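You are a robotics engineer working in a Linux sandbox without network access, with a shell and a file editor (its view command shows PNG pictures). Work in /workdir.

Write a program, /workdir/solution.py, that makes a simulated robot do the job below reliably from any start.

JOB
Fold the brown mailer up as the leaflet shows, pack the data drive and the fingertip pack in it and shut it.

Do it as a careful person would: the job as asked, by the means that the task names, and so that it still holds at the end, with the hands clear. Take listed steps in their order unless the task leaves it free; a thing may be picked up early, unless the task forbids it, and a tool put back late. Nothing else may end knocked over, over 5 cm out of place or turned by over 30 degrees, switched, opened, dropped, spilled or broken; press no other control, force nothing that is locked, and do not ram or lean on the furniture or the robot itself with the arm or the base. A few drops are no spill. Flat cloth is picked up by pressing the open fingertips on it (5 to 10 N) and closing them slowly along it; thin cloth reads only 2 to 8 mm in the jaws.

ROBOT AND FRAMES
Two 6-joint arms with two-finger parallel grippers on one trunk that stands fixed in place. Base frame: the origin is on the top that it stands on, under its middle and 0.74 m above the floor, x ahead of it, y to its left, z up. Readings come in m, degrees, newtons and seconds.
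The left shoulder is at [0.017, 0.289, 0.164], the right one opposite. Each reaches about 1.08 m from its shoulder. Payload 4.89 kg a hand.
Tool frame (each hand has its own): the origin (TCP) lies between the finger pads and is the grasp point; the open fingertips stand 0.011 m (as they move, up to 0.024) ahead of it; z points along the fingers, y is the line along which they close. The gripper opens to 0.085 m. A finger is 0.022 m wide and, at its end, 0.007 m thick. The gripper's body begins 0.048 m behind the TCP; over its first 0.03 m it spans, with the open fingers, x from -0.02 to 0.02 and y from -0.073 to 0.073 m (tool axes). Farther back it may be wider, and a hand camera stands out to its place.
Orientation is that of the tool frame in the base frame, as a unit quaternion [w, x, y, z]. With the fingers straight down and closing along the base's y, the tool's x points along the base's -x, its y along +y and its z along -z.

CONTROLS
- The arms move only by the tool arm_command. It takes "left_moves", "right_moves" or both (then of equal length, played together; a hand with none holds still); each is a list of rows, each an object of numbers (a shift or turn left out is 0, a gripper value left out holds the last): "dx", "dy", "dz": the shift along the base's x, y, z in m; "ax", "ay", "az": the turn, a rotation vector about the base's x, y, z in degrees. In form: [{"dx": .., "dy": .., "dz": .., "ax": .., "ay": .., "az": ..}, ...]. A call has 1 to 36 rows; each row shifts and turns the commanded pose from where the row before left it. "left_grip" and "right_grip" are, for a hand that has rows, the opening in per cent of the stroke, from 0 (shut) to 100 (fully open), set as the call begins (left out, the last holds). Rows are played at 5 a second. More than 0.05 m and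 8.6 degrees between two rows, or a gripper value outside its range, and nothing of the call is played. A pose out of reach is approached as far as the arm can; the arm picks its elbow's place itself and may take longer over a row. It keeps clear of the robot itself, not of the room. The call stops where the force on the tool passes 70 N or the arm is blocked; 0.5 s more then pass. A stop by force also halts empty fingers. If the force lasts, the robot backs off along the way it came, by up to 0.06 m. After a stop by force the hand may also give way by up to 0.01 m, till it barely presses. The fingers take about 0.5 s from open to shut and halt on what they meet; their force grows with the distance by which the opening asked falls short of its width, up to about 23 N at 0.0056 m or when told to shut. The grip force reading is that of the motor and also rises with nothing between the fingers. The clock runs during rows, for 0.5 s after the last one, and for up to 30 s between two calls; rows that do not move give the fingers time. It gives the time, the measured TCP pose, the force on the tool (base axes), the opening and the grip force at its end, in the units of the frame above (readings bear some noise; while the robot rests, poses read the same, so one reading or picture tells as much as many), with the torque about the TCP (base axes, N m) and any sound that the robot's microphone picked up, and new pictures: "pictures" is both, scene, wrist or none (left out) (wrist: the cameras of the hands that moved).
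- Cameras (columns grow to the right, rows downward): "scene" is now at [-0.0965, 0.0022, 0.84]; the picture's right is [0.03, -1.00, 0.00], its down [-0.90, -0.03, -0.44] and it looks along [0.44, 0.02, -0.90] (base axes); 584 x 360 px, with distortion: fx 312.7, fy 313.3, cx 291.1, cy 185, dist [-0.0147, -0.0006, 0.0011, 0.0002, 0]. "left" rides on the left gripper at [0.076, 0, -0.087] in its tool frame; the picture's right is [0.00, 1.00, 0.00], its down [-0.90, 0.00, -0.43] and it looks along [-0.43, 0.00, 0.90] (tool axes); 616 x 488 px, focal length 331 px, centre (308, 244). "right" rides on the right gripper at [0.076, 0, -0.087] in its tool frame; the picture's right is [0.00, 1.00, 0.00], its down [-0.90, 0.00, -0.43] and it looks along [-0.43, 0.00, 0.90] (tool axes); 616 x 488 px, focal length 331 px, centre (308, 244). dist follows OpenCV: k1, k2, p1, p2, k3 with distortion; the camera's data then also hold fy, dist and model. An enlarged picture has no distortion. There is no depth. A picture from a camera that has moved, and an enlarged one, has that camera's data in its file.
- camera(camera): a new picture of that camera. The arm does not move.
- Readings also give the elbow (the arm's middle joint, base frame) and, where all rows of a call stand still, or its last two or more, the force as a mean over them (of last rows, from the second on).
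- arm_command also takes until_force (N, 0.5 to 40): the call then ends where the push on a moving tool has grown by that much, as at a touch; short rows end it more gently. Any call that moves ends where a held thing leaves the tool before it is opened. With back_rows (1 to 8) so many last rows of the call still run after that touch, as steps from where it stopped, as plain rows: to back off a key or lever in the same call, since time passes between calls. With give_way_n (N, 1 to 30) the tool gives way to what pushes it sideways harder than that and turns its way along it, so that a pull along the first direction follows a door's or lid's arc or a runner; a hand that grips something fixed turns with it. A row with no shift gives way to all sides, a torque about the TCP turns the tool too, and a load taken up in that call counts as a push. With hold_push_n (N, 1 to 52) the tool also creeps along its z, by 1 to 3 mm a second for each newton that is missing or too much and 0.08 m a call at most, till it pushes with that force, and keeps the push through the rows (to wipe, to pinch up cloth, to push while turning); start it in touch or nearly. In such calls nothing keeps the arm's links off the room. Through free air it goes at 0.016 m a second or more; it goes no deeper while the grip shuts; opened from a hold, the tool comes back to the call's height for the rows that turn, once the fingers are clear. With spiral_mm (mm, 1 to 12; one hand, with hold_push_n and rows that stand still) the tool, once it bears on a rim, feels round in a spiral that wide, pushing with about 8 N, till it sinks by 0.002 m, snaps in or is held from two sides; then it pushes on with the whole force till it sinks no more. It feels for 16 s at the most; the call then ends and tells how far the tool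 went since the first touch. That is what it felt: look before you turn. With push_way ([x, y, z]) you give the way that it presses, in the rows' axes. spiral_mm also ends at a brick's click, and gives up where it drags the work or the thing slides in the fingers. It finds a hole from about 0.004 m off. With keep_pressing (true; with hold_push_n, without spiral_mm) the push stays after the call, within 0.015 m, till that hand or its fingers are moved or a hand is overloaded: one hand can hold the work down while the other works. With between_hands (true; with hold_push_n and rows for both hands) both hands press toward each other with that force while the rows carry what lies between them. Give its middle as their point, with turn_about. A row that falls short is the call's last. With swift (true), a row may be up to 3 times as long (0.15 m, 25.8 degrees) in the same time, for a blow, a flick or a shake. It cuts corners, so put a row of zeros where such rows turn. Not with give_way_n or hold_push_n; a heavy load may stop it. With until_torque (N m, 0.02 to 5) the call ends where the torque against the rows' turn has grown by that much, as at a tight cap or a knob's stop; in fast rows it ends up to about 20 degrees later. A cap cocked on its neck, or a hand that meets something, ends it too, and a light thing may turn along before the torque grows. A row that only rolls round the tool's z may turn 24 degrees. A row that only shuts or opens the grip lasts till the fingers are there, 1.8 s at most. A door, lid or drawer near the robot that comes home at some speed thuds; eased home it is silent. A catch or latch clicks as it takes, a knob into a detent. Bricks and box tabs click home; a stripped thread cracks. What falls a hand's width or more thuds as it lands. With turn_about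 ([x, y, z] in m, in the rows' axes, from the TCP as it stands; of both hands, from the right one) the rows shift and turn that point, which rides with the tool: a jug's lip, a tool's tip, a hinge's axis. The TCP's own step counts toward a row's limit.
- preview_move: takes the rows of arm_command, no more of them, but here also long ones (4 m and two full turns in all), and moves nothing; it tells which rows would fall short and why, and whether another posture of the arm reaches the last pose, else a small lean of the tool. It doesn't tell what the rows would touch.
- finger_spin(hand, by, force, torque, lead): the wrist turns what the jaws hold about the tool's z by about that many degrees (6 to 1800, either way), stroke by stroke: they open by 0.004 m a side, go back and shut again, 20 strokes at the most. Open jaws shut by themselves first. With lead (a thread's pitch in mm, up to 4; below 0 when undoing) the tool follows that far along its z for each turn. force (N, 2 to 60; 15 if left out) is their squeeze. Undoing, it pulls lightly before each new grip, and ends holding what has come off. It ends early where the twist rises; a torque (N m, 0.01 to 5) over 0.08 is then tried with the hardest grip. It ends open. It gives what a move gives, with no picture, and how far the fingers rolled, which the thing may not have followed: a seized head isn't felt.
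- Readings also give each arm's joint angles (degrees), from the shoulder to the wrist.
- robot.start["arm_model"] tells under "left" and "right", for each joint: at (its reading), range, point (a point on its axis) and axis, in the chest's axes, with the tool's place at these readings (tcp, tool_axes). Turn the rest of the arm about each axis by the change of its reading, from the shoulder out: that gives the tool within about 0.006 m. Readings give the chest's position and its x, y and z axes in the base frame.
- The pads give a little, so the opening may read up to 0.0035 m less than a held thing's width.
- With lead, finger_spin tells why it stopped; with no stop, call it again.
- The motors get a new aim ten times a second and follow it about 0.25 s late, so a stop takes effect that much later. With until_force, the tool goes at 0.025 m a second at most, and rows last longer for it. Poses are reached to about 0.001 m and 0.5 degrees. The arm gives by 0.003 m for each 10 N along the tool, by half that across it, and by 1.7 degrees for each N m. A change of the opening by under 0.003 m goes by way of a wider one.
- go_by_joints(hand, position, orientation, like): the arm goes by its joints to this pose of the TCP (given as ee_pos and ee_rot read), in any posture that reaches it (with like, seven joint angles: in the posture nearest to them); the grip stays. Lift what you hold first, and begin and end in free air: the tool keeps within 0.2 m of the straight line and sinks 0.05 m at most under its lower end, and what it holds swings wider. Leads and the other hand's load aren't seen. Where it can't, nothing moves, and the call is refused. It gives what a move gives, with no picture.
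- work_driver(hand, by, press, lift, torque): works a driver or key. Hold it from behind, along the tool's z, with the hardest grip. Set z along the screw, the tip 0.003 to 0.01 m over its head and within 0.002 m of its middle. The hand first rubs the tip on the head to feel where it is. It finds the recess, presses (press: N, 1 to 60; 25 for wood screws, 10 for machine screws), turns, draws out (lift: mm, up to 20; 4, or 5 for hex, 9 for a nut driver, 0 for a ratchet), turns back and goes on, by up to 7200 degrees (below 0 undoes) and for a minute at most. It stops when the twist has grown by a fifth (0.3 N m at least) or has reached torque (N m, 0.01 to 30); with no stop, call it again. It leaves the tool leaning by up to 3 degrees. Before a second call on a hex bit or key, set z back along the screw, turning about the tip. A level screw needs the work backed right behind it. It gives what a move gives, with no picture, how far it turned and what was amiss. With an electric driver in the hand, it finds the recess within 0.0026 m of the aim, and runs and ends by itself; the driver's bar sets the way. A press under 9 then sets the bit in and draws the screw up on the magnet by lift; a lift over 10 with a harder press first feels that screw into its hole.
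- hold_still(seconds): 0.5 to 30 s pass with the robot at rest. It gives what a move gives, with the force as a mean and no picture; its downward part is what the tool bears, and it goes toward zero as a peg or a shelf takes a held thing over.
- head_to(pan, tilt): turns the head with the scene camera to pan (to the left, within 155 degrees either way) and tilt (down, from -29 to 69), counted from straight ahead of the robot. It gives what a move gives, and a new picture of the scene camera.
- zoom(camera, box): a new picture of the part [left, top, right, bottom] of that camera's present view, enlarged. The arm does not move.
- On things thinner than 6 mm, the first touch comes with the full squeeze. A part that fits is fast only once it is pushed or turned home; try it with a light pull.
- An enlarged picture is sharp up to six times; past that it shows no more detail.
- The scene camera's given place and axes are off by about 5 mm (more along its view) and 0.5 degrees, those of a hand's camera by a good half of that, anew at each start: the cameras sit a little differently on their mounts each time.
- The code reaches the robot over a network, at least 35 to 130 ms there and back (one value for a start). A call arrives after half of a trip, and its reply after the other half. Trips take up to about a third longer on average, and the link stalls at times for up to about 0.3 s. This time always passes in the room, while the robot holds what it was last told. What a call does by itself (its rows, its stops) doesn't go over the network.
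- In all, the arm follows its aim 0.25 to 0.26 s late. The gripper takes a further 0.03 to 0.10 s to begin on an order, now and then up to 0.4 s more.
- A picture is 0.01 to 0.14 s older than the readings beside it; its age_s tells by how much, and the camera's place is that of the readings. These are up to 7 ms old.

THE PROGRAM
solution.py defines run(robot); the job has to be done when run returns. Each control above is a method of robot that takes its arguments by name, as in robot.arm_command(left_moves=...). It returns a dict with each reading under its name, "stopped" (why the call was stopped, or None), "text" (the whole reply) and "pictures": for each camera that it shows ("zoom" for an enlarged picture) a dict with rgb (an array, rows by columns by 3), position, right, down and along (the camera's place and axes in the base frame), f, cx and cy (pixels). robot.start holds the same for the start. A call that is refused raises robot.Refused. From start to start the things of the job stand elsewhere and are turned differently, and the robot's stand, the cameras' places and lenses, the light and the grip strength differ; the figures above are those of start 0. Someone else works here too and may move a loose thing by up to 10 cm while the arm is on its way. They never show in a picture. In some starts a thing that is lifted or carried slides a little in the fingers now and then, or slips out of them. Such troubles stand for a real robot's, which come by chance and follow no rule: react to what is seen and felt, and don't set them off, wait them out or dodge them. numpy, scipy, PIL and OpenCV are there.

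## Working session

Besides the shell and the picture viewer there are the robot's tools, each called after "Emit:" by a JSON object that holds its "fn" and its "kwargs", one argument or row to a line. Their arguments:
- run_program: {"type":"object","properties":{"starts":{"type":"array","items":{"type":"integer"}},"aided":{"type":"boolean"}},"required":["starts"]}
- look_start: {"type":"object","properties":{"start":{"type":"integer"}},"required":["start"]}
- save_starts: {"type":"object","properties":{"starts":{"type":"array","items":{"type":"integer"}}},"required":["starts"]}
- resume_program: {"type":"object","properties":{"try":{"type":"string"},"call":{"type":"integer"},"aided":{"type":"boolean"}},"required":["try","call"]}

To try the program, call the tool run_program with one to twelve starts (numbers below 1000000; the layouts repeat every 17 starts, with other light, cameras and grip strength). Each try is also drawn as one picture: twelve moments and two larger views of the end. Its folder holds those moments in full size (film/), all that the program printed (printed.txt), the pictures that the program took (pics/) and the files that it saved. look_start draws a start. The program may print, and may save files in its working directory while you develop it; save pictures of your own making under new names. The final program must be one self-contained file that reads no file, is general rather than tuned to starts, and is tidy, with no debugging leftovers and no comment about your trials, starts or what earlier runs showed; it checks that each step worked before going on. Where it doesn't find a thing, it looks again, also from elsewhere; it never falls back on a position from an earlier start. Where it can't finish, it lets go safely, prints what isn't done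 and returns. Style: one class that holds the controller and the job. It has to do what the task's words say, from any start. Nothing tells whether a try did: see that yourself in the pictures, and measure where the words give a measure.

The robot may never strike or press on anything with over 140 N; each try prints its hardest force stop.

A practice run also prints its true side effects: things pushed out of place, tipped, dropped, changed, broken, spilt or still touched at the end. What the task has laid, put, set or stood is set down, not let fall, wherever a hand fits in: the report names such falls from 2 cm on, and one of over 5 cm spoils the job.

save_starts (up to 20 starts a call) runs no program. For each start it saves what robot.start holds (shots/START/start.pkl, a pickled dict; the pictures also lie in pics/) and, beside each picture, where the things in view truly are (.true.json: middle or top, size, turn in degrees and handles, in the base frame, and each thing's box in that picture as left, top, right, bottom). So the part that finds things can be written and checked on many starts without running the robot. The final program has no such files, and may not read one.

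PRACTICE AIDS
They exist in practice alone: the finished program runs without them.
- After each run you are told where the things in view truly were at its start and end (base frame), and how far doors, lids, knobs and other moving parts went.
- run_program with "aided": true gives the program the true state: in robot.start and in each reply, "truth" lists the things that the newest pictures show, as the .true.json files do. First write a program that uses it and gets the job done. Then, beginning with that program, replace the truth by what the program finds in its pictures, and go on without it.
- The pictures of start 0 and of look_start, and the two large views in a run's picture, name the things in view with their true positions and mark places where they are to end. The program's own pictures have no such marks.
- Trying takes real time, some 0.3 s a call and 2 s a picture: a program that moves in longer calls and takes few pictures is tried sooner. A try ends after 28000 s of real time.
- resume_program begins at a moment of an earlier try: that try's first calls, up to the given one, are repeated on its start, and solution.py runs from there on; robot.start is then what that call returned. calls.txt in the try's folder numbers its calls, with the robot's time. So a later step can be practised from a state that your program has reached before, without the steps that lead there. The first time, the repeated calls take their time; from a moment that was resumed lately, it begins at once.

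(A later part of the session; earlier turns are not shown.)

Emit:
{"fn": "run_program", "kwargs": {
  "starts": [1012,1013,1014,1015,1016,1017,1018,1019,1020,1021]
}}

```text
start 1012: the program ran to its end; ended at 775 s after 344 calls; force stops 0; side effects: none; picture: runs/055_start1012/film.png
truly, at the start (base frame, m): brown mailer middle [0.278, -0.025, 0.002], turned 79.0 degrees; brown mailer inside top [0.274, -0.024, 0.003], turned 79.0 degrees; fingertip pack middle [0.127, 0.248, 0.01], turned -178.0 degrees; brown mailer right front ear middle [0.398, 0.09, 0.002], turned to -0.0 degrees (shut 90.0, open 0.0); brown mailer front wall middle [0.374, -0.043, 0.002], turned to 0.0 degrees (shut 90.0, open 0.0); brown mailer right wall top middle [0.31, 0.147, 0.002], turned to 0.0 degrees (shut 90.0, open 0.0); brown mailer right inner wall middle [0.316, 0.181, 0.002], turned to 0.0 degrees (shut 90.0, open 0.0); brown mailer right outer wall middle [0.304, 0.113, 0.002], turned to 0.0 degrees (shut 90.0, open 0.0); brown mailer right back ear middle [0.208, 0.126, 0.002], turned to 0.0 degrees (shut 90.0, open 0.0); brown mailer left front ear middle [0.348, -0.175, 0.002], turned to -0.0 degrees (shut 90.0, open 0.0)
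truly, at the end (base frame, m): brown mailer middle [0.371, 0.0, 0.002], turned 90.0 degrees; brown mailer left wall top middle [0.372, -0.106, 0.064], turned to 91.2 degrees (shut 90.0, open 0.0); brown mailer right wall top middle [0.37, 0.105, 0.064], turned to 93.4 degrees (shut 90.0, open 0.0); brown mailer left outer wall middle [0.372, -0.109, 0.033], turned to 89.6 degrees (shut 90.0, open 0.0); brown mailer right outer wall middle [0.37, 0.108, 0.033], turned to 89.6 degrees (shut 90.0, open 0.0); brown mailer left lid wing middle [0.373, -0.096, 0.04], turned to 93.6 degrees (shut 90.0, open 0.0); brown mailer left inner wall middle [0.372, -0.102, 0.033], turned to 88.1 degrees (shut 90.0, open 0.0); brown mailer right lid wing middle [0.371, 0.096, 0.04], turned to 92.9 degrees (shut 90.0, open 0.0); brown mailer right inner wall middle [0.37, 0.101, 0.033], turned to 86.0 degrees (shut 90.0, open 0.0); brown mailer lid middle [0.371, 0.0, 0.064], turned to 89.4 degrees (shut 90.0, open 0.0); brown mailer tuck flap middle [0.435, 0.0, 0.035], turned to 90.2 degrees (shut 90.0, open 0.0); brown mailer front wall middle [0.438, 0.0, 0.033], turned to 88.6 degrees (shut 90.0, open 0.0); brown mailer back wall middle [0.305, -0.001, 0.033], turned to 91.2 degrees (shut 90.0, open 0.0)
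truly, parts that move: brown mailer right front ear turns from 90 (shut) to 0 (open) degrees: -0 at the start, -0.5 to 154 on the way, 89.6 at the end; brown mailer front wall turns from 90 (shut) to 0 (open) degrees: 0 at the start, 0 to 134.8 on the way, 88.6 at the end; brown mailer right wall top turns from 90 (shut) to 0 (open) degrees: 0 at the start, -0.1 to 98.8 on the way, 93.4 at the end; brown mailer right inner wall turns from 90 (shut) to 0 (open) degrees: 0 at the start, -0.1 to 108.9 on the way, 86 at the end; brown mailer right outer wall turns from 90 (shut) to 0 (open) degrees: 0 at the start, -0.7 to 90.4 on the way, 89.6 at the end; brown mailer right back ear turns from 90 (shut) to 0 (open) degrees: 0 at the start, -28.6 to 149.1 on the way, 89.6 at the end; brown mailer left front ear turns from 90 (shut) to 0 (open) degrees: -0 at the start, -3 to 150.9 on the way, 89.6 at the end; brown mailer left outer wall turns from 90 (shut) to 0 (open) degrees: 0 at the start, -2.5 to 90.4 on the way, 89.6 at the end
The mailer is folded, packed and shut.

start 1013: the program ran to its end; ended at 740 s after 339 calls; force stops 0; side effects: none; picture: runs/055_start1013/film.png
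truly, at the start (base frame, m): brown mailer middle [0.24, -0.012, 0.002], turned 82.0 degrees; data drive middle [0.251, -0.317, 0.008], turned -144.0 degrees; brown mailer inside top [0.236, -0.012, 0.003], turned 82.0 degrees; fingertip pack middle [0.199, 0.273, 0.01], turned -169.0 degrees; brown mailer right front ear middle [0.355, 0.107, 0.002], turned to -0.0 degrees (shut 90.0, open 0.0)
truly, at the end (base frame, m): brown mailer middle [0.309, 0.001, 0.002], turned 91.0 degrees; brown mailer left wall top middle [0.31, -0.105, 0.065], turned to 89.5 degrees (shut 90.0, open 0.0); brown mailer right wall top middle [0.308, 0.106, 0.064], turned to 91.6 degrees (shut 90.0, open 0.0); brown mailer left outer wall middle [0.31, -0.108, 0.033], turned to 89.6 degrees (shut 90.0, open 0.0); brown mailer right outer wall middle [0.308, 0.109, 0.033], turned to 89.6 degrees (shut 90.0, open 0.0); brown mailer left lid wing middle [0.311, -0.095, 0.04], turned to 92.0 degrees (shut 90.0, open 0.0); brown mailer left inner wall middle [0.31, -0.101, 0.034], turned to 89.9 degrees (shut 90.0, open 0.0); brown mailer right lid wing middle [0.309, 0.097, 0.04], turned to 92.5 degrees (shut 90.0, open 0.0); brown mailer right inner wall middle [0.308, 0.102, 0.033], turned to 87.8 degrees (shut 90.0, open 0.0); brown mailer lid middle [0.309, 0.001, 0.063], turned to 89.8 degrees (shut 90.0, open 0.0); brown mailer tuck flap middle [0.373, 0.001, 0.034], turned to 89.8 degrees (shut 90.0, open 0.0); brown mailer front wall middle [0.376, 0.001, 0.033], turned to 89.0 degrees (shut 90.0, open 0.0); brown mailer back wall middle [0.243, 0.0, 0.033], turned to 91.2 degrees (shut 90.0, open 0.0)
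truly, parts that move: brown mailer right front ear turns from 90 (shut) to 0 (open) degrees: -0 at the start, -1.2 to 151.3 on the way, 89.6 at the end; brown mailer left front ear turns from 90 (shut) to 0 (open) degrees: -0 at the start, -0 to 149.1 on the way, 89.6 at the end; brown mailer right wall top turns from 90 (shut) to 0 (open) degrees: 0 at the start, 0 to 98.9 on the way, 91.6 at the end; brown mailer right inner wall turns from 90 (shut) to 0 (open) degrees: 0 at the start, 0 to 107.9 on the way, 87.8 at the end; brown mailer front wall turns from 90 (shut) to 0 (open) degrees: 0 at the start, -0.3 to 133.5 on the way, 89 at the end; brown mailer right outer wall turns from 90 (shut) to 0 (open) degrees: 0 at the start, -3.5 to 90.4 on the way, 89.6 at the end; brown mailer left outer wall turns from 90 (shut) to 0 (open) degrees: 0 at the start, -1.2 to 90.4 on the way, 89.6 at the end; brown mailer left wall top turns from 90 (shut) to 0 (open) degrees: 0 at the start, 0 to 99.1 on the way, 89.5 at the end
The mailer is folded, packed and shut.

start 1014: the program ran to its end; ended at 774 s after 342 calls; force stops 0; side effects: none; picture: runs/055_start1014/film.png
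truly, at the start (base frame, m): brown mailer middle [0.17, -0.001, 0.002], turned 79.0 degrees; data drive middle [0.241, -0.348, 0.008], turned 160.0 degrees; brown mailer inside top [0.166, 0.0, 0.003], turned 79.0 degrees; fingertip pack middle [0.04, 0.245, 0.01], turned 109.0 degrees
truly, at the end (base frame, m): brown mailer middle [0.262, 0.004, 0.002], turned 91.0 degrees; brown mailer right wall top middle [0.26, 0.109, 0.065], turned to 90.0 degrees (shut 90.0, open 0.0); brown mailer left wall top middle [0.264, -0.102, 0.064], turned to 93.6 degrees (shut 90.0, open 0.0); brown mailer right outer wall middle [0.26, 0.112, 0.033], turned to 89.6 degrees (shut 90.0, open 0.0); brown mailer left outer wall middle [0.264, -0.105, 0.033], turned to 89.6 degrees (shut 90.0, open 0.0); brown mailer right lid wing middle [0.261, 0.1, 0.039], turned to 92.5 degrees (shut 90.0, open 0.0); brown mailer right inner wall middle [0.26, 0.105, 0.034], turned to 89.3 degrees (shut 90.0, open 0.0); brown mailer left lid wing middle [0.264, -0.092, 0.039], turned to 92.5 degrees (shut 90.0, open 0.0); brown mailer left inner wall middle [0.264, -0.098, 0.033], turned to 85.7 degrees (shut 90.0, open 0.0); brown mailer front wall middle [0.329, 0.005, 0.033], turned to 88.5 degrees (shut 90.0, open 0.0); brown mailer tuck flap middle [0.326, 0.005, 0.033], turned to 89.2 degrees (shut 90.0, open 0.0); brown mailer lid middle [0.262, 0.004, 0.063], turned to 90.4 degrees (shut 90.0, open 0.0)
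truly, parts that move: brown mailer right front ear turns from 90 (shut) to 0 (open) degrees: -0 at the start, -0.9 to 155.1 on the way, 89.6 at the end; brown mailer left front ear turns from 90 (shut) to 0 (open) degrees: -0 at the start, -3 to 151.1 on the way, 89.6 at the end; brown mailer front wall turns from 90 (shut) to 0 (open) degrees: 0 at the start, 0 to 134.9 on the way, 88.5 at the end; brown mailer right wall top turns from 90 (shut) to 0 (open) degrees: 0 at the start, 0 to 98.9 on the way, 90 at the end; brown mailer right inner wall turns from 90 (shut) to 0 (open) degrees: 0 at the start, 0 to 109.6 on the way, 89.3 at the end; brown mailer right outer wall turns from 90 (shut) to 0 (open) degrees: 0 at the start, 0 to 90.4 on the way, 89.6 at the end; brown mailer left outer wall turns from 90 (shut) to 0 (open) degrees: 0 at the start, -2.1 to 90.4 on the way, 89.6 at the end; brown mailer left wall top turns from 90 (shut) to 0 (open) degrees: 0 at the start, 0 to 99 on the way, 93.6 at the end
The mailer is folded, packed and shut.

start 1015: the program ran to its end; ended at 866 s after 395 calls; force stops 0; side effects: none; picture: runs/055_start1015/film.png
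truly, at the start (base frame, m): brown mailer middle [0.277, -0.054, 0.002], turned 100.0 degrees; data drive middle [0.153, -0.307, 0.008], turned -16.0 degrees; brown mailer inside top [0.273, -0.055, 0.003], turned 100.0 degrees; fingertip pack middle [0.187, 0.296, 0.01], turned 29.0 degrees; brown mailer right front ear middle [0.348, 0.096, 0.002], turned to -0.0 degrees (shut 90.0, open 0.0); brown mailer front wall middle [0.374, -0.036, 0.002], turned to 0.0 degrees (shut 90.0, open 0.0); brown mailer right wall top middle [0.246, 0.118, 0.002], turned to 0.0 degrees (shut 90.0, open 0.0); brown mailer right inner wall middle [0.24, 0.152, 0.002], turned to 0.0 degrees (shut 90.0, open 0.0); brown mailer right outer wall middle [0.252, 0.084, 0.002], turned to 0.0 degrees (shut 90.0, open 0.0)
truly, at the end (base frame, m): brown mailer middle [0.363, -0.003, 0.002], turned 90.0 degrees; brown mailer left wall top middle [0.362, -0.108, 0.065], turned to 90.4 degrees (shut 90.0, open 0.0); brown mailer right wall top middle [0.363, 0.102, 0.065], turned to 86.3 degrees (shut 90.0, open 0.0); brown mailer left outer wall middle [0.362, -0.111, 0.033], turned to 89.6 degrees (shut 90.0, open 0.0); brown mailer right outer wall middle [0.363, 0.106, 0.033], turned to 89.6 degrees (shut 90.0, open 0.0); brown mailer left lid wing middle [0.363, -0.099, 0.04], turned to 92.7 degrees (shut 90.0, open 0.0); brown mailer left inner wall middle [0.362, -0.104, 0.033], turned to 89.0 degrees (shut 90.0, open 0.0); brown mailer right lid wing middle [0.364, 0.094, 0.04], turned to 90.9 degrees (shut 90.0, open 0.0); brown mailer right inner wall middle [0.363, 0.098, 0.034], turned to 93.0 degrees (shut 90.0, open 0.0); brown mailer lid middle [0.362, -0.003, 0.063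], turned to 90.0 degrees (shut 90.0, open 0.0); brown mailer tuck flap middle [0.427, -0.003, 0.034], turned to 89.6 degrees (shut 90.0, open 0.0); brown mailer front wall middle [0.43, -0.003, 0.033], turned to 88.6 degrees (shut 90.0, open 0.0); brown mailer back wall middle [0.297, -0.003, 0.033], turned to 91.2 degrees (shut 90.0, open 0.0)
truly, parts that move: brown mailer right front ear turns from 90 (shut) to 0 (open) degrees: -0 at the start, -2.8 to 151.8 on the way, 89.6 at the end; brown mailer front wall turns from 90 (shut) to 0 (open) degrees: 0 at the start, 0 to 134.3 on the way, 88.6 at the end; brown mailer right wall top turns from 90 (shut) to 0 (open) degrees: 0 at the start, -0.1 to 98.5 on the way, 86.3 at the end; brown mailer right inner wall turns from 90 (shut) to 0 (open) degrees: 0 at the start, 0 to 109.6 on the way, 93 at the end; brown mailer right outer wall turns from 90 (shut) to 0 (open) degrees: 0 at the start, -3 to 90.4 on the way, 89.6 at the end; brown mailer left front ear turns from 90 (shut) to 0 (open) degrees: -0 at the start, -0.1 to 150.1 on the way, 89.6 at the end; brown mailer left outer wall turns from 90 (shut) to 0 (open) degrees: 0 at the start, 0 to 90.4 on the way, 89.6 at the end; brown mailer left wall top turns from 90 (shut) to 0 (open) degrees: 0 at the start, 0 to 99.1 on the way, 90.4 at the end
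While packing the data drive: a finger meets something on the way down to the data drive
The mailer is folded, packed and shut.

start 1016: the program ran to its end; ended at 772 s after 356 calls; force stops 0; side effects: none; picture: runs/055_start1016/film.png
truly, at the start (base frame, m): brown mailer middle [0.251, -0.004, 0.002], turned 70.0 degrees; data drive middle [0.196, -0.36, 0.008], turned -24.0 degrees; brown mailer inside top [0.247, -0.003, 0.003], turned 70.0 degrees
truly, at the end (base frame, m): brown mailer middle [0.31, -0.004, 0.002], turned 89.0 degrees; brown mailer left wall top middle [0.308, -0.11, 0.064], turned to 93.3 degrees (shut 90.0, open 0.0); brown mailer right wall top middle [0.312, 0.101, 0.065], turned to 86.1 degrees (shut 90.0, open 0.0); brown mailer left outer wall middle [0.307, -0.113, 0.033], turned to 89.6 degrees (shut 90.0, open 0.0); brown mailer right outer wall middle [0.312, 0.104, 0.033], turned to 89.6 degrees (shut 90.0, open 0.0); brown mailer left lid wing middle [0.308, -0.1, 0.039], turned to 92.6 degrees (shut 90.0, open 0.0); brown mailer left inner wall middle [0.308, -0.106, 0.033], turned to 86.1 degrees (shut 90.0, open 0.0); brown mailer right inner wall middle [0.312, 0.097, 0.034], turned to 93.2 degrees (shut 90.0, open 0.0); brown mailer right lid wing middle [0.312, 0.092, 0.039], turned to 92.1 degrees (shut 90.0, open 0.0); brown mailer lid middle [0.309, -0.004, 0.062], turned to 90.7 degrees (shut 90.0, open 0.0); brown mailer front wall middle [0.377, -0.006, 0.033], turned to 89.0 degrees (shut 90.0, open 0.0); brown mailer tuck flap middle [0.374, -0.006, 0.032], turned to 88.9 degrees (shut 90.0, open 0.0); brown mailer back wall middle [0.244, -0.003, 0.033], turned to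 91.2 degrees (shut 90.0, open 0.0)
truly, parts that move: brown mailer right front ear turns from 90 (shut) to 0 (open) degrees: -0 at the start, -0.6 to 150.7 on the way, 89.6 at the end; brown mailer right wall top turns from 90 (shut) to 0 (open) degrees: 0 at the start, 0 to 98.5 on the way, 86.1 at the end; brown mailer right inner wall turns from 90 (shut) to 0 (open) degrees: 0 at the start, 0 to 108.9 on the way, 93.2 at the end; brown mailer right outer wall turns from 90 (shut) to 0 (open) degrees: 0 at the start, -2.1 to 90.4 on the way, 89.6 at the end; brown mailer left front ear turns from 90 (shut) to 0 (open) degrees: -0 at the start, -0.5 to 152.1 on the way, 89.6 at the end; brown mailer front wall turns from 90 (shut) to 0 (open) degrees: 0 at the start, 0 to 134.5 on the way, 89 at the end; brown mailer right back ear turns from 90 (shut) to 0 (open) degrees: 0 at the start, -53.6 to 148.2 on the way, 89.6 at the end; brown mailer left outer wall turns from 90 (shut) to 0 (open) degrees: 0 at the start, -0.2 to 90.4 on the way, 89.6 at the end
While folding the front and back walls: a finger meets something on the way down to the data drive
The mailer is folded, packed and shut.

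start 1017: the program ran to its end; ended at 782 s after 363 calls; force stops 0; side effects: none; picture: runs/055_start1017/film.png
truly, at the start (base frame, m): brown mailer middle [0.258, 0.024, 0.002], turned 106.0 degrees; data drive middle [0.272, -0.331, 0.008], turned 65.0 degrees; brown mailer inside top [0.254, 0.023, 0.003], turned 106.0 degrees; fingertip pack middle [0.284, 0.338, 0.01], turned -145.0 degrees; brown mailer right front ear middle [0.315, 0.18, 0.002], turned to -0.0 degrees (shut 90.0, open 0.0); brown mailer front wall middle [0.352, 0.051, 0.002], turned to 0.0 degrees (shut 90.0, open 0.0); brown mailer left front ear middle [0.388, -0.08, 0.002], turned to -0.0 degrees (shut 90.0, open 0.0); brown mailer left inner wall middle [0.315, -0.177, 0.002], turned to 0.0 degrees (shut 90.0, open 0.0); brown mailer left wall top middle [0.306, -0.144, 0.002], turned to 0.0 degrees (shut 90.0, open 0.0); brown mailer left outer wall middle [0.296, -0.111, 0.002], turned to 0.0 degrees (shut 90.0, open 0.0); brown mailer right outer wall middle [0.221, 0.159, 0.002], turned to 0.0 degrees (shut 90.0, open 0.0); brown mailer right wall top middle [0.211, 0.193, 0.002], turned to 0.0 degrees (shut 90.0, open 0.0); brown mailer right inner wall middle [0.202, 0.226, 0.002], turned to 0.0 degrees (shut 90.0, open 0.0)
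truly, at the end (base frame, m): brown mailer middle [0.309, 0.004, 0.002], turned 89.0 degrees; brown mailer right wall top middle [0.31, 0.11, 0.064], turned to 93.9 degrees (shut 90.0, open 0.0); brown mailer left wall top middle [0.308, -0.101, 0.065], turned to 86.4 degrees (shut 90.0, open 0.0); brown mailer right outer wall middle [0.31, 0.113, 0.033], turned to 89.6 degrees (shut 90.0, open 0.0); brown mailer right lid wing middle [0.311, 0.1, 0.04], turned to 92.3 degrees (shut 90.0, open 0.0); brown mailer right inner wall middle [0.31, 0.106, 0.033], turned to 85.4 degrees (shut 90.0, open 0.0); brown mailer left outer wall middle [0.308, -0.104, 0.033], turned to 89.6 degrees (shut 90.0, open 0.0); brown mailer left lid wing middle [0.309, -0.091, 0.04], turned to 93.3 degrees (shut 90.0, open 0.0); brown mailer left inner wall middle [0.308, -0.097, 0.034], turned to 93.0 degrees (shut 90.0, open 0.0); brown mailer lid middle [0.309, 0.004, 0.064], turned to 89.6 degrees (shut 90.0, open 0.0); brown mailer tuck flap middle [0.373, 0.004, 0.035], turned to 90.0 degrees (shut 90.0, open 0.0); brown mailer front wall middle [0.377, 0.004, 0.033], turned to 88.5 degrees (shut 90.0, open 0.0); brown mailer back wall middle [0.243, 0.005, 0.033], turned to 91.2 degrees (shut 90.0, open 0.0)
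truly, parts that move: brown mailer right front ear turns from 90 (shut) to 0 (open) degrees: -0 at the start, -0.3 to 151.3 on the way, 89.6 at the end; brown mailer front wall turns from 90 (shut) to 0 (open) degrees: 0 at the start, 0 to 134.5 on the way, 88.5 at the end; brown mailer left front ear turns from 90 (shut) to 0 (open) degrees: -0 at the start, -2.7 to 152.3 on the way, 89.6 at the end; brown mailer left inner wall turns from 90 (shut) to 0 (open) degrees: 0 at the start, 0 to 104.4 on the way, 93 at the end; brown mailer left wall top turns from 90 (shut) to 0 (open) degrees: 0 at the start, 0 to 99.2 on the way, 86.4 at the end; brown mailer left outer wall turns from 90 (shut) to 0 (open) degrees: 0 at the start, -1.9 to 90.4 on the way, 89.6 at the end; brown mailer right outer wall turns from 90 (shut) to 0 (open) degrees: 0 at the start, -0.5 to 90.4 on the way, 89.6 at the end; brown mailer right wall top turns from 90 (shut) to 0 (open) degrees: 0 at the start, 0 to 99.1 on the way, 93.9 at the end
While packing the fingertip pack: the fingertip pack is not in the jaws
The mailer is folded, packed and shut.

start 1018: the program ran to its end; ended at 1095 s after 443 calls; force stops 0; side effects: none; picture: runs/055_start1018/film.png
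truly, at the start (base frame, m): brown mailer middle [0.281, 0.009, 0.002], turned 118.0 degrees; data drive middle [0.227, -0.351, 0.008], turned 53.0 degrees; brown mailer inside top [0.277, 0.007, 0.003], turned 118.0 degrees; fingertip pack middle [0.2, 0.316, 0.01], turned -92.0 degrees; brown mailer left inner wall middle [0.378, -0.176, 0.002], turned to 0.0 degrees (shut 90.0, open 0.0); brown mailer left front ear middle [0.429, -0.065, 0.002], turned to -0.0 degrees (shut 90.0, open 0.0); brown mailer left wall top middle [0.362, -0.146, 0.002], turned to 0.0 degrees (shut 90.0, open 0.0); brown mailer left outer wall middle [0.346, -0.115, 0.002], turned to 0.0 degrees (shut 90.0, open 0.0); brown mailer left back ear middle [0.258, -0.155, 0.002], turned to 0.0 degrees (shut 90.0, open 0.0); brown mailer front wall middle [0.367, 0.055, 0.002], turned to 0.0 degrees (shut 90.0, open 0.0)
truly, at the end (base frame, m): brown mailer middle [0.344, 0.001, 0.002], turned 90.0 degrees; data drive middle [0.163, -0.374, 0.008], turned 49.0 degrees; brown mailer inside top [0.34, 0.001, 0.003], turned 90.0 degrees; fingertip pack middle [0.2, 0.316, 0.01], turned -92.0 degrees; brown mailer right lid wing middle [0.269, 0.122, 0.131], turned to 0.1 degrees (shut 90.0, open 0.0); brown mailer left lid wing middle [0.269, -0.119, 0.131], turned to 1.2 degrees (shut 90.0, open 0.0); brown mailer right wall top middle [0.344, 0.106, 0.064], turned to 94.8 degrees (shut 90.0, open 0.0); brown mailer left wall top middle [0.344, -0.104, 0.064], turned to 93.6 degrees (shut 90.0, open 0.0); brown mailer right outer wall middle [0.344, 0.11, 0.033], turned to 89.6 degrees (shut 90.0, open 0.0); brown mailer left outer wall middle [0.344, -0.107, 0.033], turned to 89.6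 degrees (shut 90.0, open 0.0); brown mailer right inner wall middle [0.344, 0.103, 0.033], turned to 84.6 degrees (shut 90.0, open 0.0); brown mailer right back ear middle [0.305, 0.106, 0.034], turned to 89.6 degrees (shut 90.0, open 0.0); brown mailer tuck flap middle [0.263, 0.001, 0.222], turned to -0.0 degrees (shut 90.0, open 0.0); brown mailer lid middle [0.269, 0.001, 0.129], turned to 0.3 degrees (shut 90.0, open 0.0); brown mailer front wall middle [0.411, 0.001, 0.033], turned to 88.6 degrees (shut 90.0, open 0.0); brown mailer back wall middle [0.275, 0.001, 0.033], turned to 86.0 degrees (shut 90.0, open 0.0)
truly, parts that move: brown mailer left inner wall turns from 90 (shut) to 0 (open) degrees: 0 at the start, 0 to 108.7 on the way, 85.7 at the end; brown mailer left front ear turns from 90 (shut) to 0 (open) degrees: -0 at the start, -4.5 to 151.7 on the way, 89.6 at the end; brown mailer left wall top turns from 90 (shut) to 0 (open) degrees: 0 at the start, -0.1 to 98.8 on the way, 93.6 at the end; brown mailer left outer wall turns from 90 (shut) to 0 (open) degrees: 0 at the start, -3 to 90.4 on the way, 89.6 at the end; brown mailer left back ear turns from 90 (shut) to 0 (open) degrees: 0 at the start, -35.3 to 147.9 on the way, 89.6 at the end; brown mailer front wall turns from 90 (shut) to 0 (open) degrees: 0 at the start, -0.1 to 133.6 on the way, 88.6 at the end; brown mailer right front ear turns from 90 (shut) to 0 (open) degrees: -0 at the start, -0 to 152.5 on the way, 89.6 at the end; brown mailer right outer wall turns from 90 (shut) to 0 (open) degrees: 0 at the start, 0 to 90.4 on the way, 89.6 at the end
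While packing the data drive: the data drive is not in the jaws
While packing the data drive: the data drive is not seen
While packing the data drive: the data drive is not seen
While packing the data drive: the data drive is not seen
While packing the data drive: the data drive is not seen
While packing the data drive: the data drive is not seen
Not done: packing the data drive, packing the fingertip pack, folding the left wing, folding the right wing, shutting the lid

start 1019: the program crashed; ended at 16 s after 11 calls; force stops 0; side effects: none; picture: runs/055_start1019/film.png
truly, at the start (base frame, m): brown mailer middle [0.255, -0.044, 0.002], turned 102.0 degrees; data drive middle [0.276, -0.39, 0.008], turned 60.0 degrees; brown mailer inside top [0.251, -0.045, 0.003], turned 102.0 degrees; fingertip pack middle [0.19, 0.277, 0.01], turned -52.0 degrees; brown mailer front wall middle [0.351, -0.023, 0.002], turned to 0.0 degrees (shut 90.0, open 0.0); brown mailer right front ear middle [0.321, 0.108, 0.002], turned to -0.0 degrees (shut 90.0, open 0.0); brown mailer left inner wall middle [0.3, -0.248, 0.002], turned to 0.0 degrees (shut 90.0, open 0.0); brown mailer left front ear middle [0.378, -0.155, 0.002], turned to -0.0 degrees (shut 90.0, open 0.0); brown mailer left wall top middle [0.293, -0.215, 0.002], turned to 0.0 degrees (shut 90.0, open 0.0)
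truly, at the end (base frame, m): brown mailer middle [0.255, -0.044, 0.002], turned 102.0 degrees; data drive middle [0.276, -0.39, 0.008], turned 60.0 degrees; brown mailer inside top [0.251, -0.045, 0.003], turned 102.0 degrees; fingertip pack middle [0.19, 0.277, 0.01], turned -52.0 degrees; brown mailer left inner wall middle [0.3, -0.248, 0.002], turned to 0.0 degrees (shut 90.0, open 0.0); brown mailer left front ear middle [0.378, -0.155, 0.002], turned to -0.0 degrees (shut 90.0, open 0.0); brown mailer left wall top middle [0.293, -0.215, 0.002], turned to 0.0 degrees (shut 90.0, open 0.0); brown mailer left outer wall middle [0.285, -0.181, 0.002], turned to 0.0 degrees (shut 90.0, open 0.0); brown mailer right front ear middle [0.321, 0.108, 0.002], turned to -0.0 degrees (shut 90.0, open 0.0); brown mailer right inner wall middle [0.211, 0.16, 0.002], turned to 0.0 degrees (shut 90.0, open 0.0); brown mailer left back ear middle [0.189, -0.196, 0.002], turned to 0.0 degrees (shut 90.0, open 0.0); brown mailer right wall top middle [0.218, 0.127, 0.002], turned to 0.0 degrees (shut 90.0, open 0.0); brown mailer front wall middle [0.351, -0.023, 0.002], turned to 0.0 degrees (shut 90.0, open 0.0); brown mailer right outer wall middle [0.225, 0.093, 0.002], turned to 0.0 degrees (shut 90.0, open 0.0)
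truly, parts that move: brown mailer front wall turns from 90 (shut) to 0 (open) degrees: 0 at the start, 0 to 0 on the way, 0 at the end; brown mailer right front ear turns from 90 (shut) to 0 (open) degrees: -0 at the start, -0 to -0 on the way, -0 at the end; brown mailer left inner wall turns from 90 (shut) to 0 (open) degrees: 0 at the start, 0 to 0 on the way, 0 at the end; brown mailer left front ear turns from 90 (shut) to 0 (open) degrees: -0 at the start, -0 to -0 on the way, -0 at the end; brown mailer left wall top turns from 90 (shut) to 0 (open) degrees: 0 at the start, 0 to 0 on the way, 0 at the end; brown mailer left outer wall turns from 90 (shut) to 0 (open) degrees: 0 at the start, 0 to 0 on the way, 0 at the end; brown mailer right wall top turns from 90 (shut) to 0 (open) degrees: 0 at the start, 0 to 0 on the way, 0 at the end; brown mailer right outer wall turns from 90 (shut) to 0 (open) degrees: 0 at the start, 0 to 0 on the way, 0 at the end
While finding the blank and the things: the flat blank is not seen
Traceback (most recent call last):
  File "solution.py", line 1687, in run
    MailerJob(robot).run()
    ~~~~~~~~~~~~~~~~~~~~^^
  File "solution.py", line 1679, in run
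    if not self.attempt(title, step, tries):
           ~~~~~~~~~~~~^^^^^^^^^^^^^^^^^^^^
  File "solution.py", line 1666, in attempt
    self.clear_hands()
    ~~~~~~~~~~~~~~~~^^
  File "solution.py", line 968, in clear_hands
    for hand in sorted(busy, key=lambda hand: self.way(hand, parked(hand)) is None):
                ~~~~~~^^^^^^^^^^^^^^^^^^^^^^^^^^^^^^^^^^^^^^^^^^^^^^^^^^^^^^^^^^^^^
  File "solution.py", line 968, in <lambda>
    for hand in sorted(busy, key=lambda hand: self.way(hand, parked(hand)) is None):
                                              ~~~~~~~~^^^^^^^^^^^^^^^^^^^^
  File "solution.py", line 940, in way
    return route(hand, self.aim[hand], goal, 85, self.spheres(-hand), self.obstacles(), self.edge)
  File "solution.py", line 607, in route
    least = min(clearance(hand, start, *surroundings) - 3, 0)
                ~~~~~~~~~^^^^^^^^^^^^^^^^^^^^^^^^^^^^
  File "solution.py", line 584, in clearance
    sphere_gap(arm, MAST) - 5, sphere_gap(fingers, MAST) - 3, above_table(arm) - 8,
                                                              ~~~~~~~~~~~^^^^^
  File "solution.py", line 581, in above_table
    return (np.hypot(np.maximum(spheres[:, 0] - edge, 0), np.maximum(spheres[:, 2], 0)) - spheres[:, 3]).min()
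                                ~~~~~~~~~~~~~~^~~~~~
TypeError: unsupported operand type(s) for -: 'float' and 'NoneType'

start 1020: the program ran to its end; ended at 702 s after 317 calls; force stops 0; side effects: none; picture: runs/055_start1020/film.png
truly, at the start (base frame, m): brown mailer middle [0.309, -0.043, 0.002], turned 115.0 degrees; data drive middle [0.298, -0.397, 0.008], turned 86.0 degrees; brown mailer inside top [0.305, -0.045, 0.003], turned 115.0 degrees; fingertip pack middle [0.193, 0.295, 0.01], turned -58.0 degrees; brown mailer left inner wall middle [0.398, -0.232, 0.002], turned to 0.0 degrees (shut 90.0, open 0.0); brown mailer left wall top middle [0.383, -0.201, 0.002], turned to 0.0 degrees (shut 90.0, open 0.0); brown mailer left front ear middle [0.454, -0.124, 0.002], turned to -0.0 degrees (shut 90.0, open 0.0); brown mailer left outer wall middle [0.368, -0.17, 0.002], turned to 0.0 degrees (shut 90.0, open 0.0); brown mailer right front ear middle [0.338, 0.12, 0.002], turned to -0.0 degrees (shut 90.0, open 0.0); brown mailer front wall middle [0.397, -0.001, 0.002], turned to 0.0 degrees (shut 90.0, open 0.0); brown mailer left back ear middle [0.279, -0.206, 0.002], turned to 0.0 degrees (shut 90.0, open 0.0); brown mailer right outer wall middle [0.249, 0.083, 0.002], turned to 0.0 degrees (shut 90.0, open 0.0); brown mailer right wall top middle [0.234, 0.115, 0.002], turned to 0.0 degrees (shut 90.0, open 0.0); brown mailer right inner wall middle [0.219, 0.146, 0.002], turned to 0.0 degrees (shut 90.0, open 0.0); brown mailer left lid wing middle [0.183, -0.236, 0.002], turned to 0.0 degrees (shut 90.0, open 0.0); brown mailer back wall middle [0.22, -0.085, 0.002], turned to -0.0 degrees (shut 90.0, open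 0.0)
truly, at the end (base frame, m): brown mailer middle [0.363, 0.002, 0.002], turned 90.0 degrees; brown mailer right wall top middle [0.364, 0.107, 0.064], turned to 93.1 degrees (shut 90.0, open 0.0); brown mailer left wall top middle [0.363, -0.104, 0.064], turned to 93.7 degrees (shut 90.0, open 0.0); brown mailer right outer wall middle [0.364, 0.11, 0.033], turned to 89.6 degrees (shut 90.0, open 0.0); brown mailer left outer wall middle [0.363, -0.107, 0.033], turned to 89.6 degrees (shut 90.0, open 0.0); brown mailer right lid wing middle [0.365, 0.097, 0.04], turned to 93.0 degrees (shut 90.0, open 0.0); brown mailer right inner wall middle [0.364, 0.103, 0.033], turned to 86.3 degrees (shut 90.0, open 0.0); brown mailer left lid wing middle [0.364, -0.094, 0.04], turned to 93.0 degrees (shut 90.0, open 0.0); brown mailer left inner wall middle [0.363, -0.1, 0.033], turned to 85.7 degrees (shut 90.0, open 0.0); brown mailer lid middle [0.363, 0.002, 0.064], turned to 89.7 degrees (shut 90.0, open 0.0); brown mailer tuck flap middle [0.427, 0.001, 0.034], turned to 89.9 degrees (shut 90.0, open 0.0); brown mailer front wall middle [0.431, 0.001, 0.033], turned to 88.7 degrees (shut 90.0, open 0.0); brown mailer back wall middle [0.298, 0.002, 0.033], turned to 91.2 degrees (shut 90.0, open 0.0)
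truly, parts that move: brown mailer left inner wall turns from 90 (shut) to 0 (open) degrees: 0 at the start, 0 to 110 on the way, 85.7 at the end; brown mailer left wall top turns from 90 (shut) to 0 (open) degrees: 0 at the start, -0.1 to 99 on the way, 93.7 at the end; brown mailer left front ear turns from 90 (shut) to 0 (open) degrees: -0 at the start, -2.7 to 154.2 on the way, 89.6 at the end; brown mailer left outer wall turns from 90 (shut) to 0 (open) degrees: 0 at the start, -2 to 90.4 on the way, 89.6 at the end; brown mailer right front ear turns from 90 (shut) to 0 (open) degrees: -0 at the start, -0.2 to 150.1 on the way, 89.6 at the end; brown mailer front wall turns from 90 (shut) to 0 (open) degrees: 0 at the start, -0.3 to 134.4 on the way, 88.7 at the end; brown mailer left back ear turns from 90 (shut) to 0 (open) degrees: 0 at the start, -40.1 to 146.7 on the way, 89.6 at the end; brown mailer right outer wall turns from 90 (shut) to 0 (open) degrees: 0 at the start, -0.1 to 90.4 on the way, 89.6 at the end
The mailer is folded, packed and shut.

start 1021: the program ran to its end; ended at 529 s after 230 calls; force stops 0; side effects: none; picture: runs/055_start1021/film.png
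truly, at the start (base frame, m): brown mailer middle [0.269, 0.108, 0.002], turned 76.0 degrees; data drive middle [0.294, -0.283, 0.008], turned 77.0 degrees; brown mailer inside top [0.265, 0.109, 0.003], turned 76.0 degrees; fingertip pack middle [0.216, 0.434, 0.01], turned -118.0 degrees; brown mailer front wall middle [0.364, 0.084, 0.002], turned to 0.0 degrees (shut 90.0, open 0.0); brown mailer left front ear middle [0.33, -0.046, 0.002], turned to -0.0 degrees (shut 90.0, open 0.0); brown mailer right front ear middle [0.396, 0.215, 0.002], turned to -0.0 degrees (shut 90.0, open 0.0); brown mailer left outer wall middle [0.235, -0.027, 0.002], turned to 0.0 degrees (shut 90.0, open 0.0); brown mailer left wall top middle [0.226, -0.061, 0.002], turned to 0.0 degrees (shut 90.0, open 0.0); brown mailer left inner wall middle [0.218, -0.094, 0.002], turned to 0.0 degrees (shut 90.0, open 0.0); brown mailer right outer wall middle [0.303, 0.244, 0.002], turned to 0.0 degrees (shut 90.0, open 0.0); brown mailer right wall top middle [0.312, 0.278, 0.002], turned to 0.0 degrees (shut 90.0, open 0.0); brown mailer back wall middle [0.174, 0.133, 0.002], turned to -0.0 degrees (shut 90.0, open 0.0); brown mailer right inner wall middle [0.32, 0.311, 0.002], turned to 0.0 degrees (shut 90.0, open 0.0); brown mailer left back ear middle [0.142, 0.002, 0.002], turned to 0.0 degrees (shut 90.0, open 0.0); brown mailer right back ear middle [0.208, 0.263, 0.002], turned to 0.0 degrees (shut 90.0, open 0.0)
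truly, at the end (base frame, m): brown mailer middle [0.269, 0.108, 0.002], turned 76.0 degrees; data drive middle [0.294, -0.283, 0.008], turned 77.0 degrees; brown mailer inside top [0.265, 0.109, 0.003], turned 76.0 degrees; fingertip pack middle [0.216, 0.434, 0.01], turned -118.0 degrees; brown mailer right front ear middle [0.396, 0.215, 0.002], turned to -0.0 degrees (shut 90.0, open 0.0); brown mailer right inner wall middle [0.32, 0.311, 0.002], turned to 0.0 degrees (shut 90.0, open 0.0); brown mailer right wall top middle [0.312, 0.278, 0.002], turned to 0.0 degrees (shut 90.0, open 0.0); brown mailer right outer wall middle [0.303, 0.244, 0.002], turned to 0.0 degrees (shut 90.0, open 0.0); brown mailer right back ear middle [0.208, 0.263, 0.002], turned to 0.0 degrees (shut 90.0, open 0.0); brown mailer front wall middle [0.364, 0.084, 0.002], turned to 0.0 degrees (shut 90.0, open 0.0); brown mailer left front ear middle [0.33, -0.046, 0.002], turned to -0.0 degrees (shut 90.0, open 0.0); brown mailer left inner wall middle [0.218, -0.094, 0.002], turned to 0.0 degrees (shut 90.0, open 0.0); brown mailer back wall middle [0.174, 0.133, 0.002], turned to -0.0 degrees (shut 90.0, open 0.0); brown mailer right lid wing middle [0.109, 0.273, 0.002], turned to 0.0 degrees (shut 90.0, open 0.0); brown mailer left wall top middle [0.226, -0.061, 0.002], turned to 0.0 degrees (shut 90.0, open 0.0); brown mailer left outer wall middle [0.235, -0.027, 0.002], turned to 0.0 degrees (shut 90.0, open 0.0)
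truly, parts that move: brown mailer front wall turns from 90 (shut) to 0 (open) degrees: 0 at the start, 0 to 0 on the way, 0 at the end; brown mailer left front ear turns from 90 (shut) to 0 (open) degrees: -0 at the start, -0 to -0 on the way, -0 at the end; brown mailer right front ear turns from 90 (shut) to 0 (open) degrees: -0 at the start, -0 to -0 on the way, -0 at the end; brown mailer left outer wall turns from 90 (shut) to 0 (open) degrees: 0 at the start, 0 to 0 on the way, 0 at the end; brown mailer left wall top turns from 90 (shut) to 0 (open) degrees: 0 at the start, 0 to 0 on the way, 0 at the end; brown mailer left inner wall turns from 90 (shut) to 0 (open) degrees: 0 at the start, 0 to 0 on the way, 0 at the end; brown mailer right outer wall turns from 90 (shut) to 0 (open) degrees: 0 at the start, 0 to 0 on the way, 0 at the end; brown mailer right wall top turns from 90 (shut) to 0 (open) degrees: 0 at the start, 0 to 0 on the way, 0 at the end
While folding the front and back walls: the fingertip pack is not seen
While folding the front and back walls: the fingertip pack is not seen
While folding the front and back walls: the fingertip pack is not seen
While folding the front and back walls: the fingertip pack is not seen
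While folding the front and back walls: the fingertip pack is not seen
Not done: folding the front and back walls, closing the first side wall, closing the second side wall, packing the data drive, packing the fingertip pack, folding the left wing, folding the right wing, shutting the lid
```

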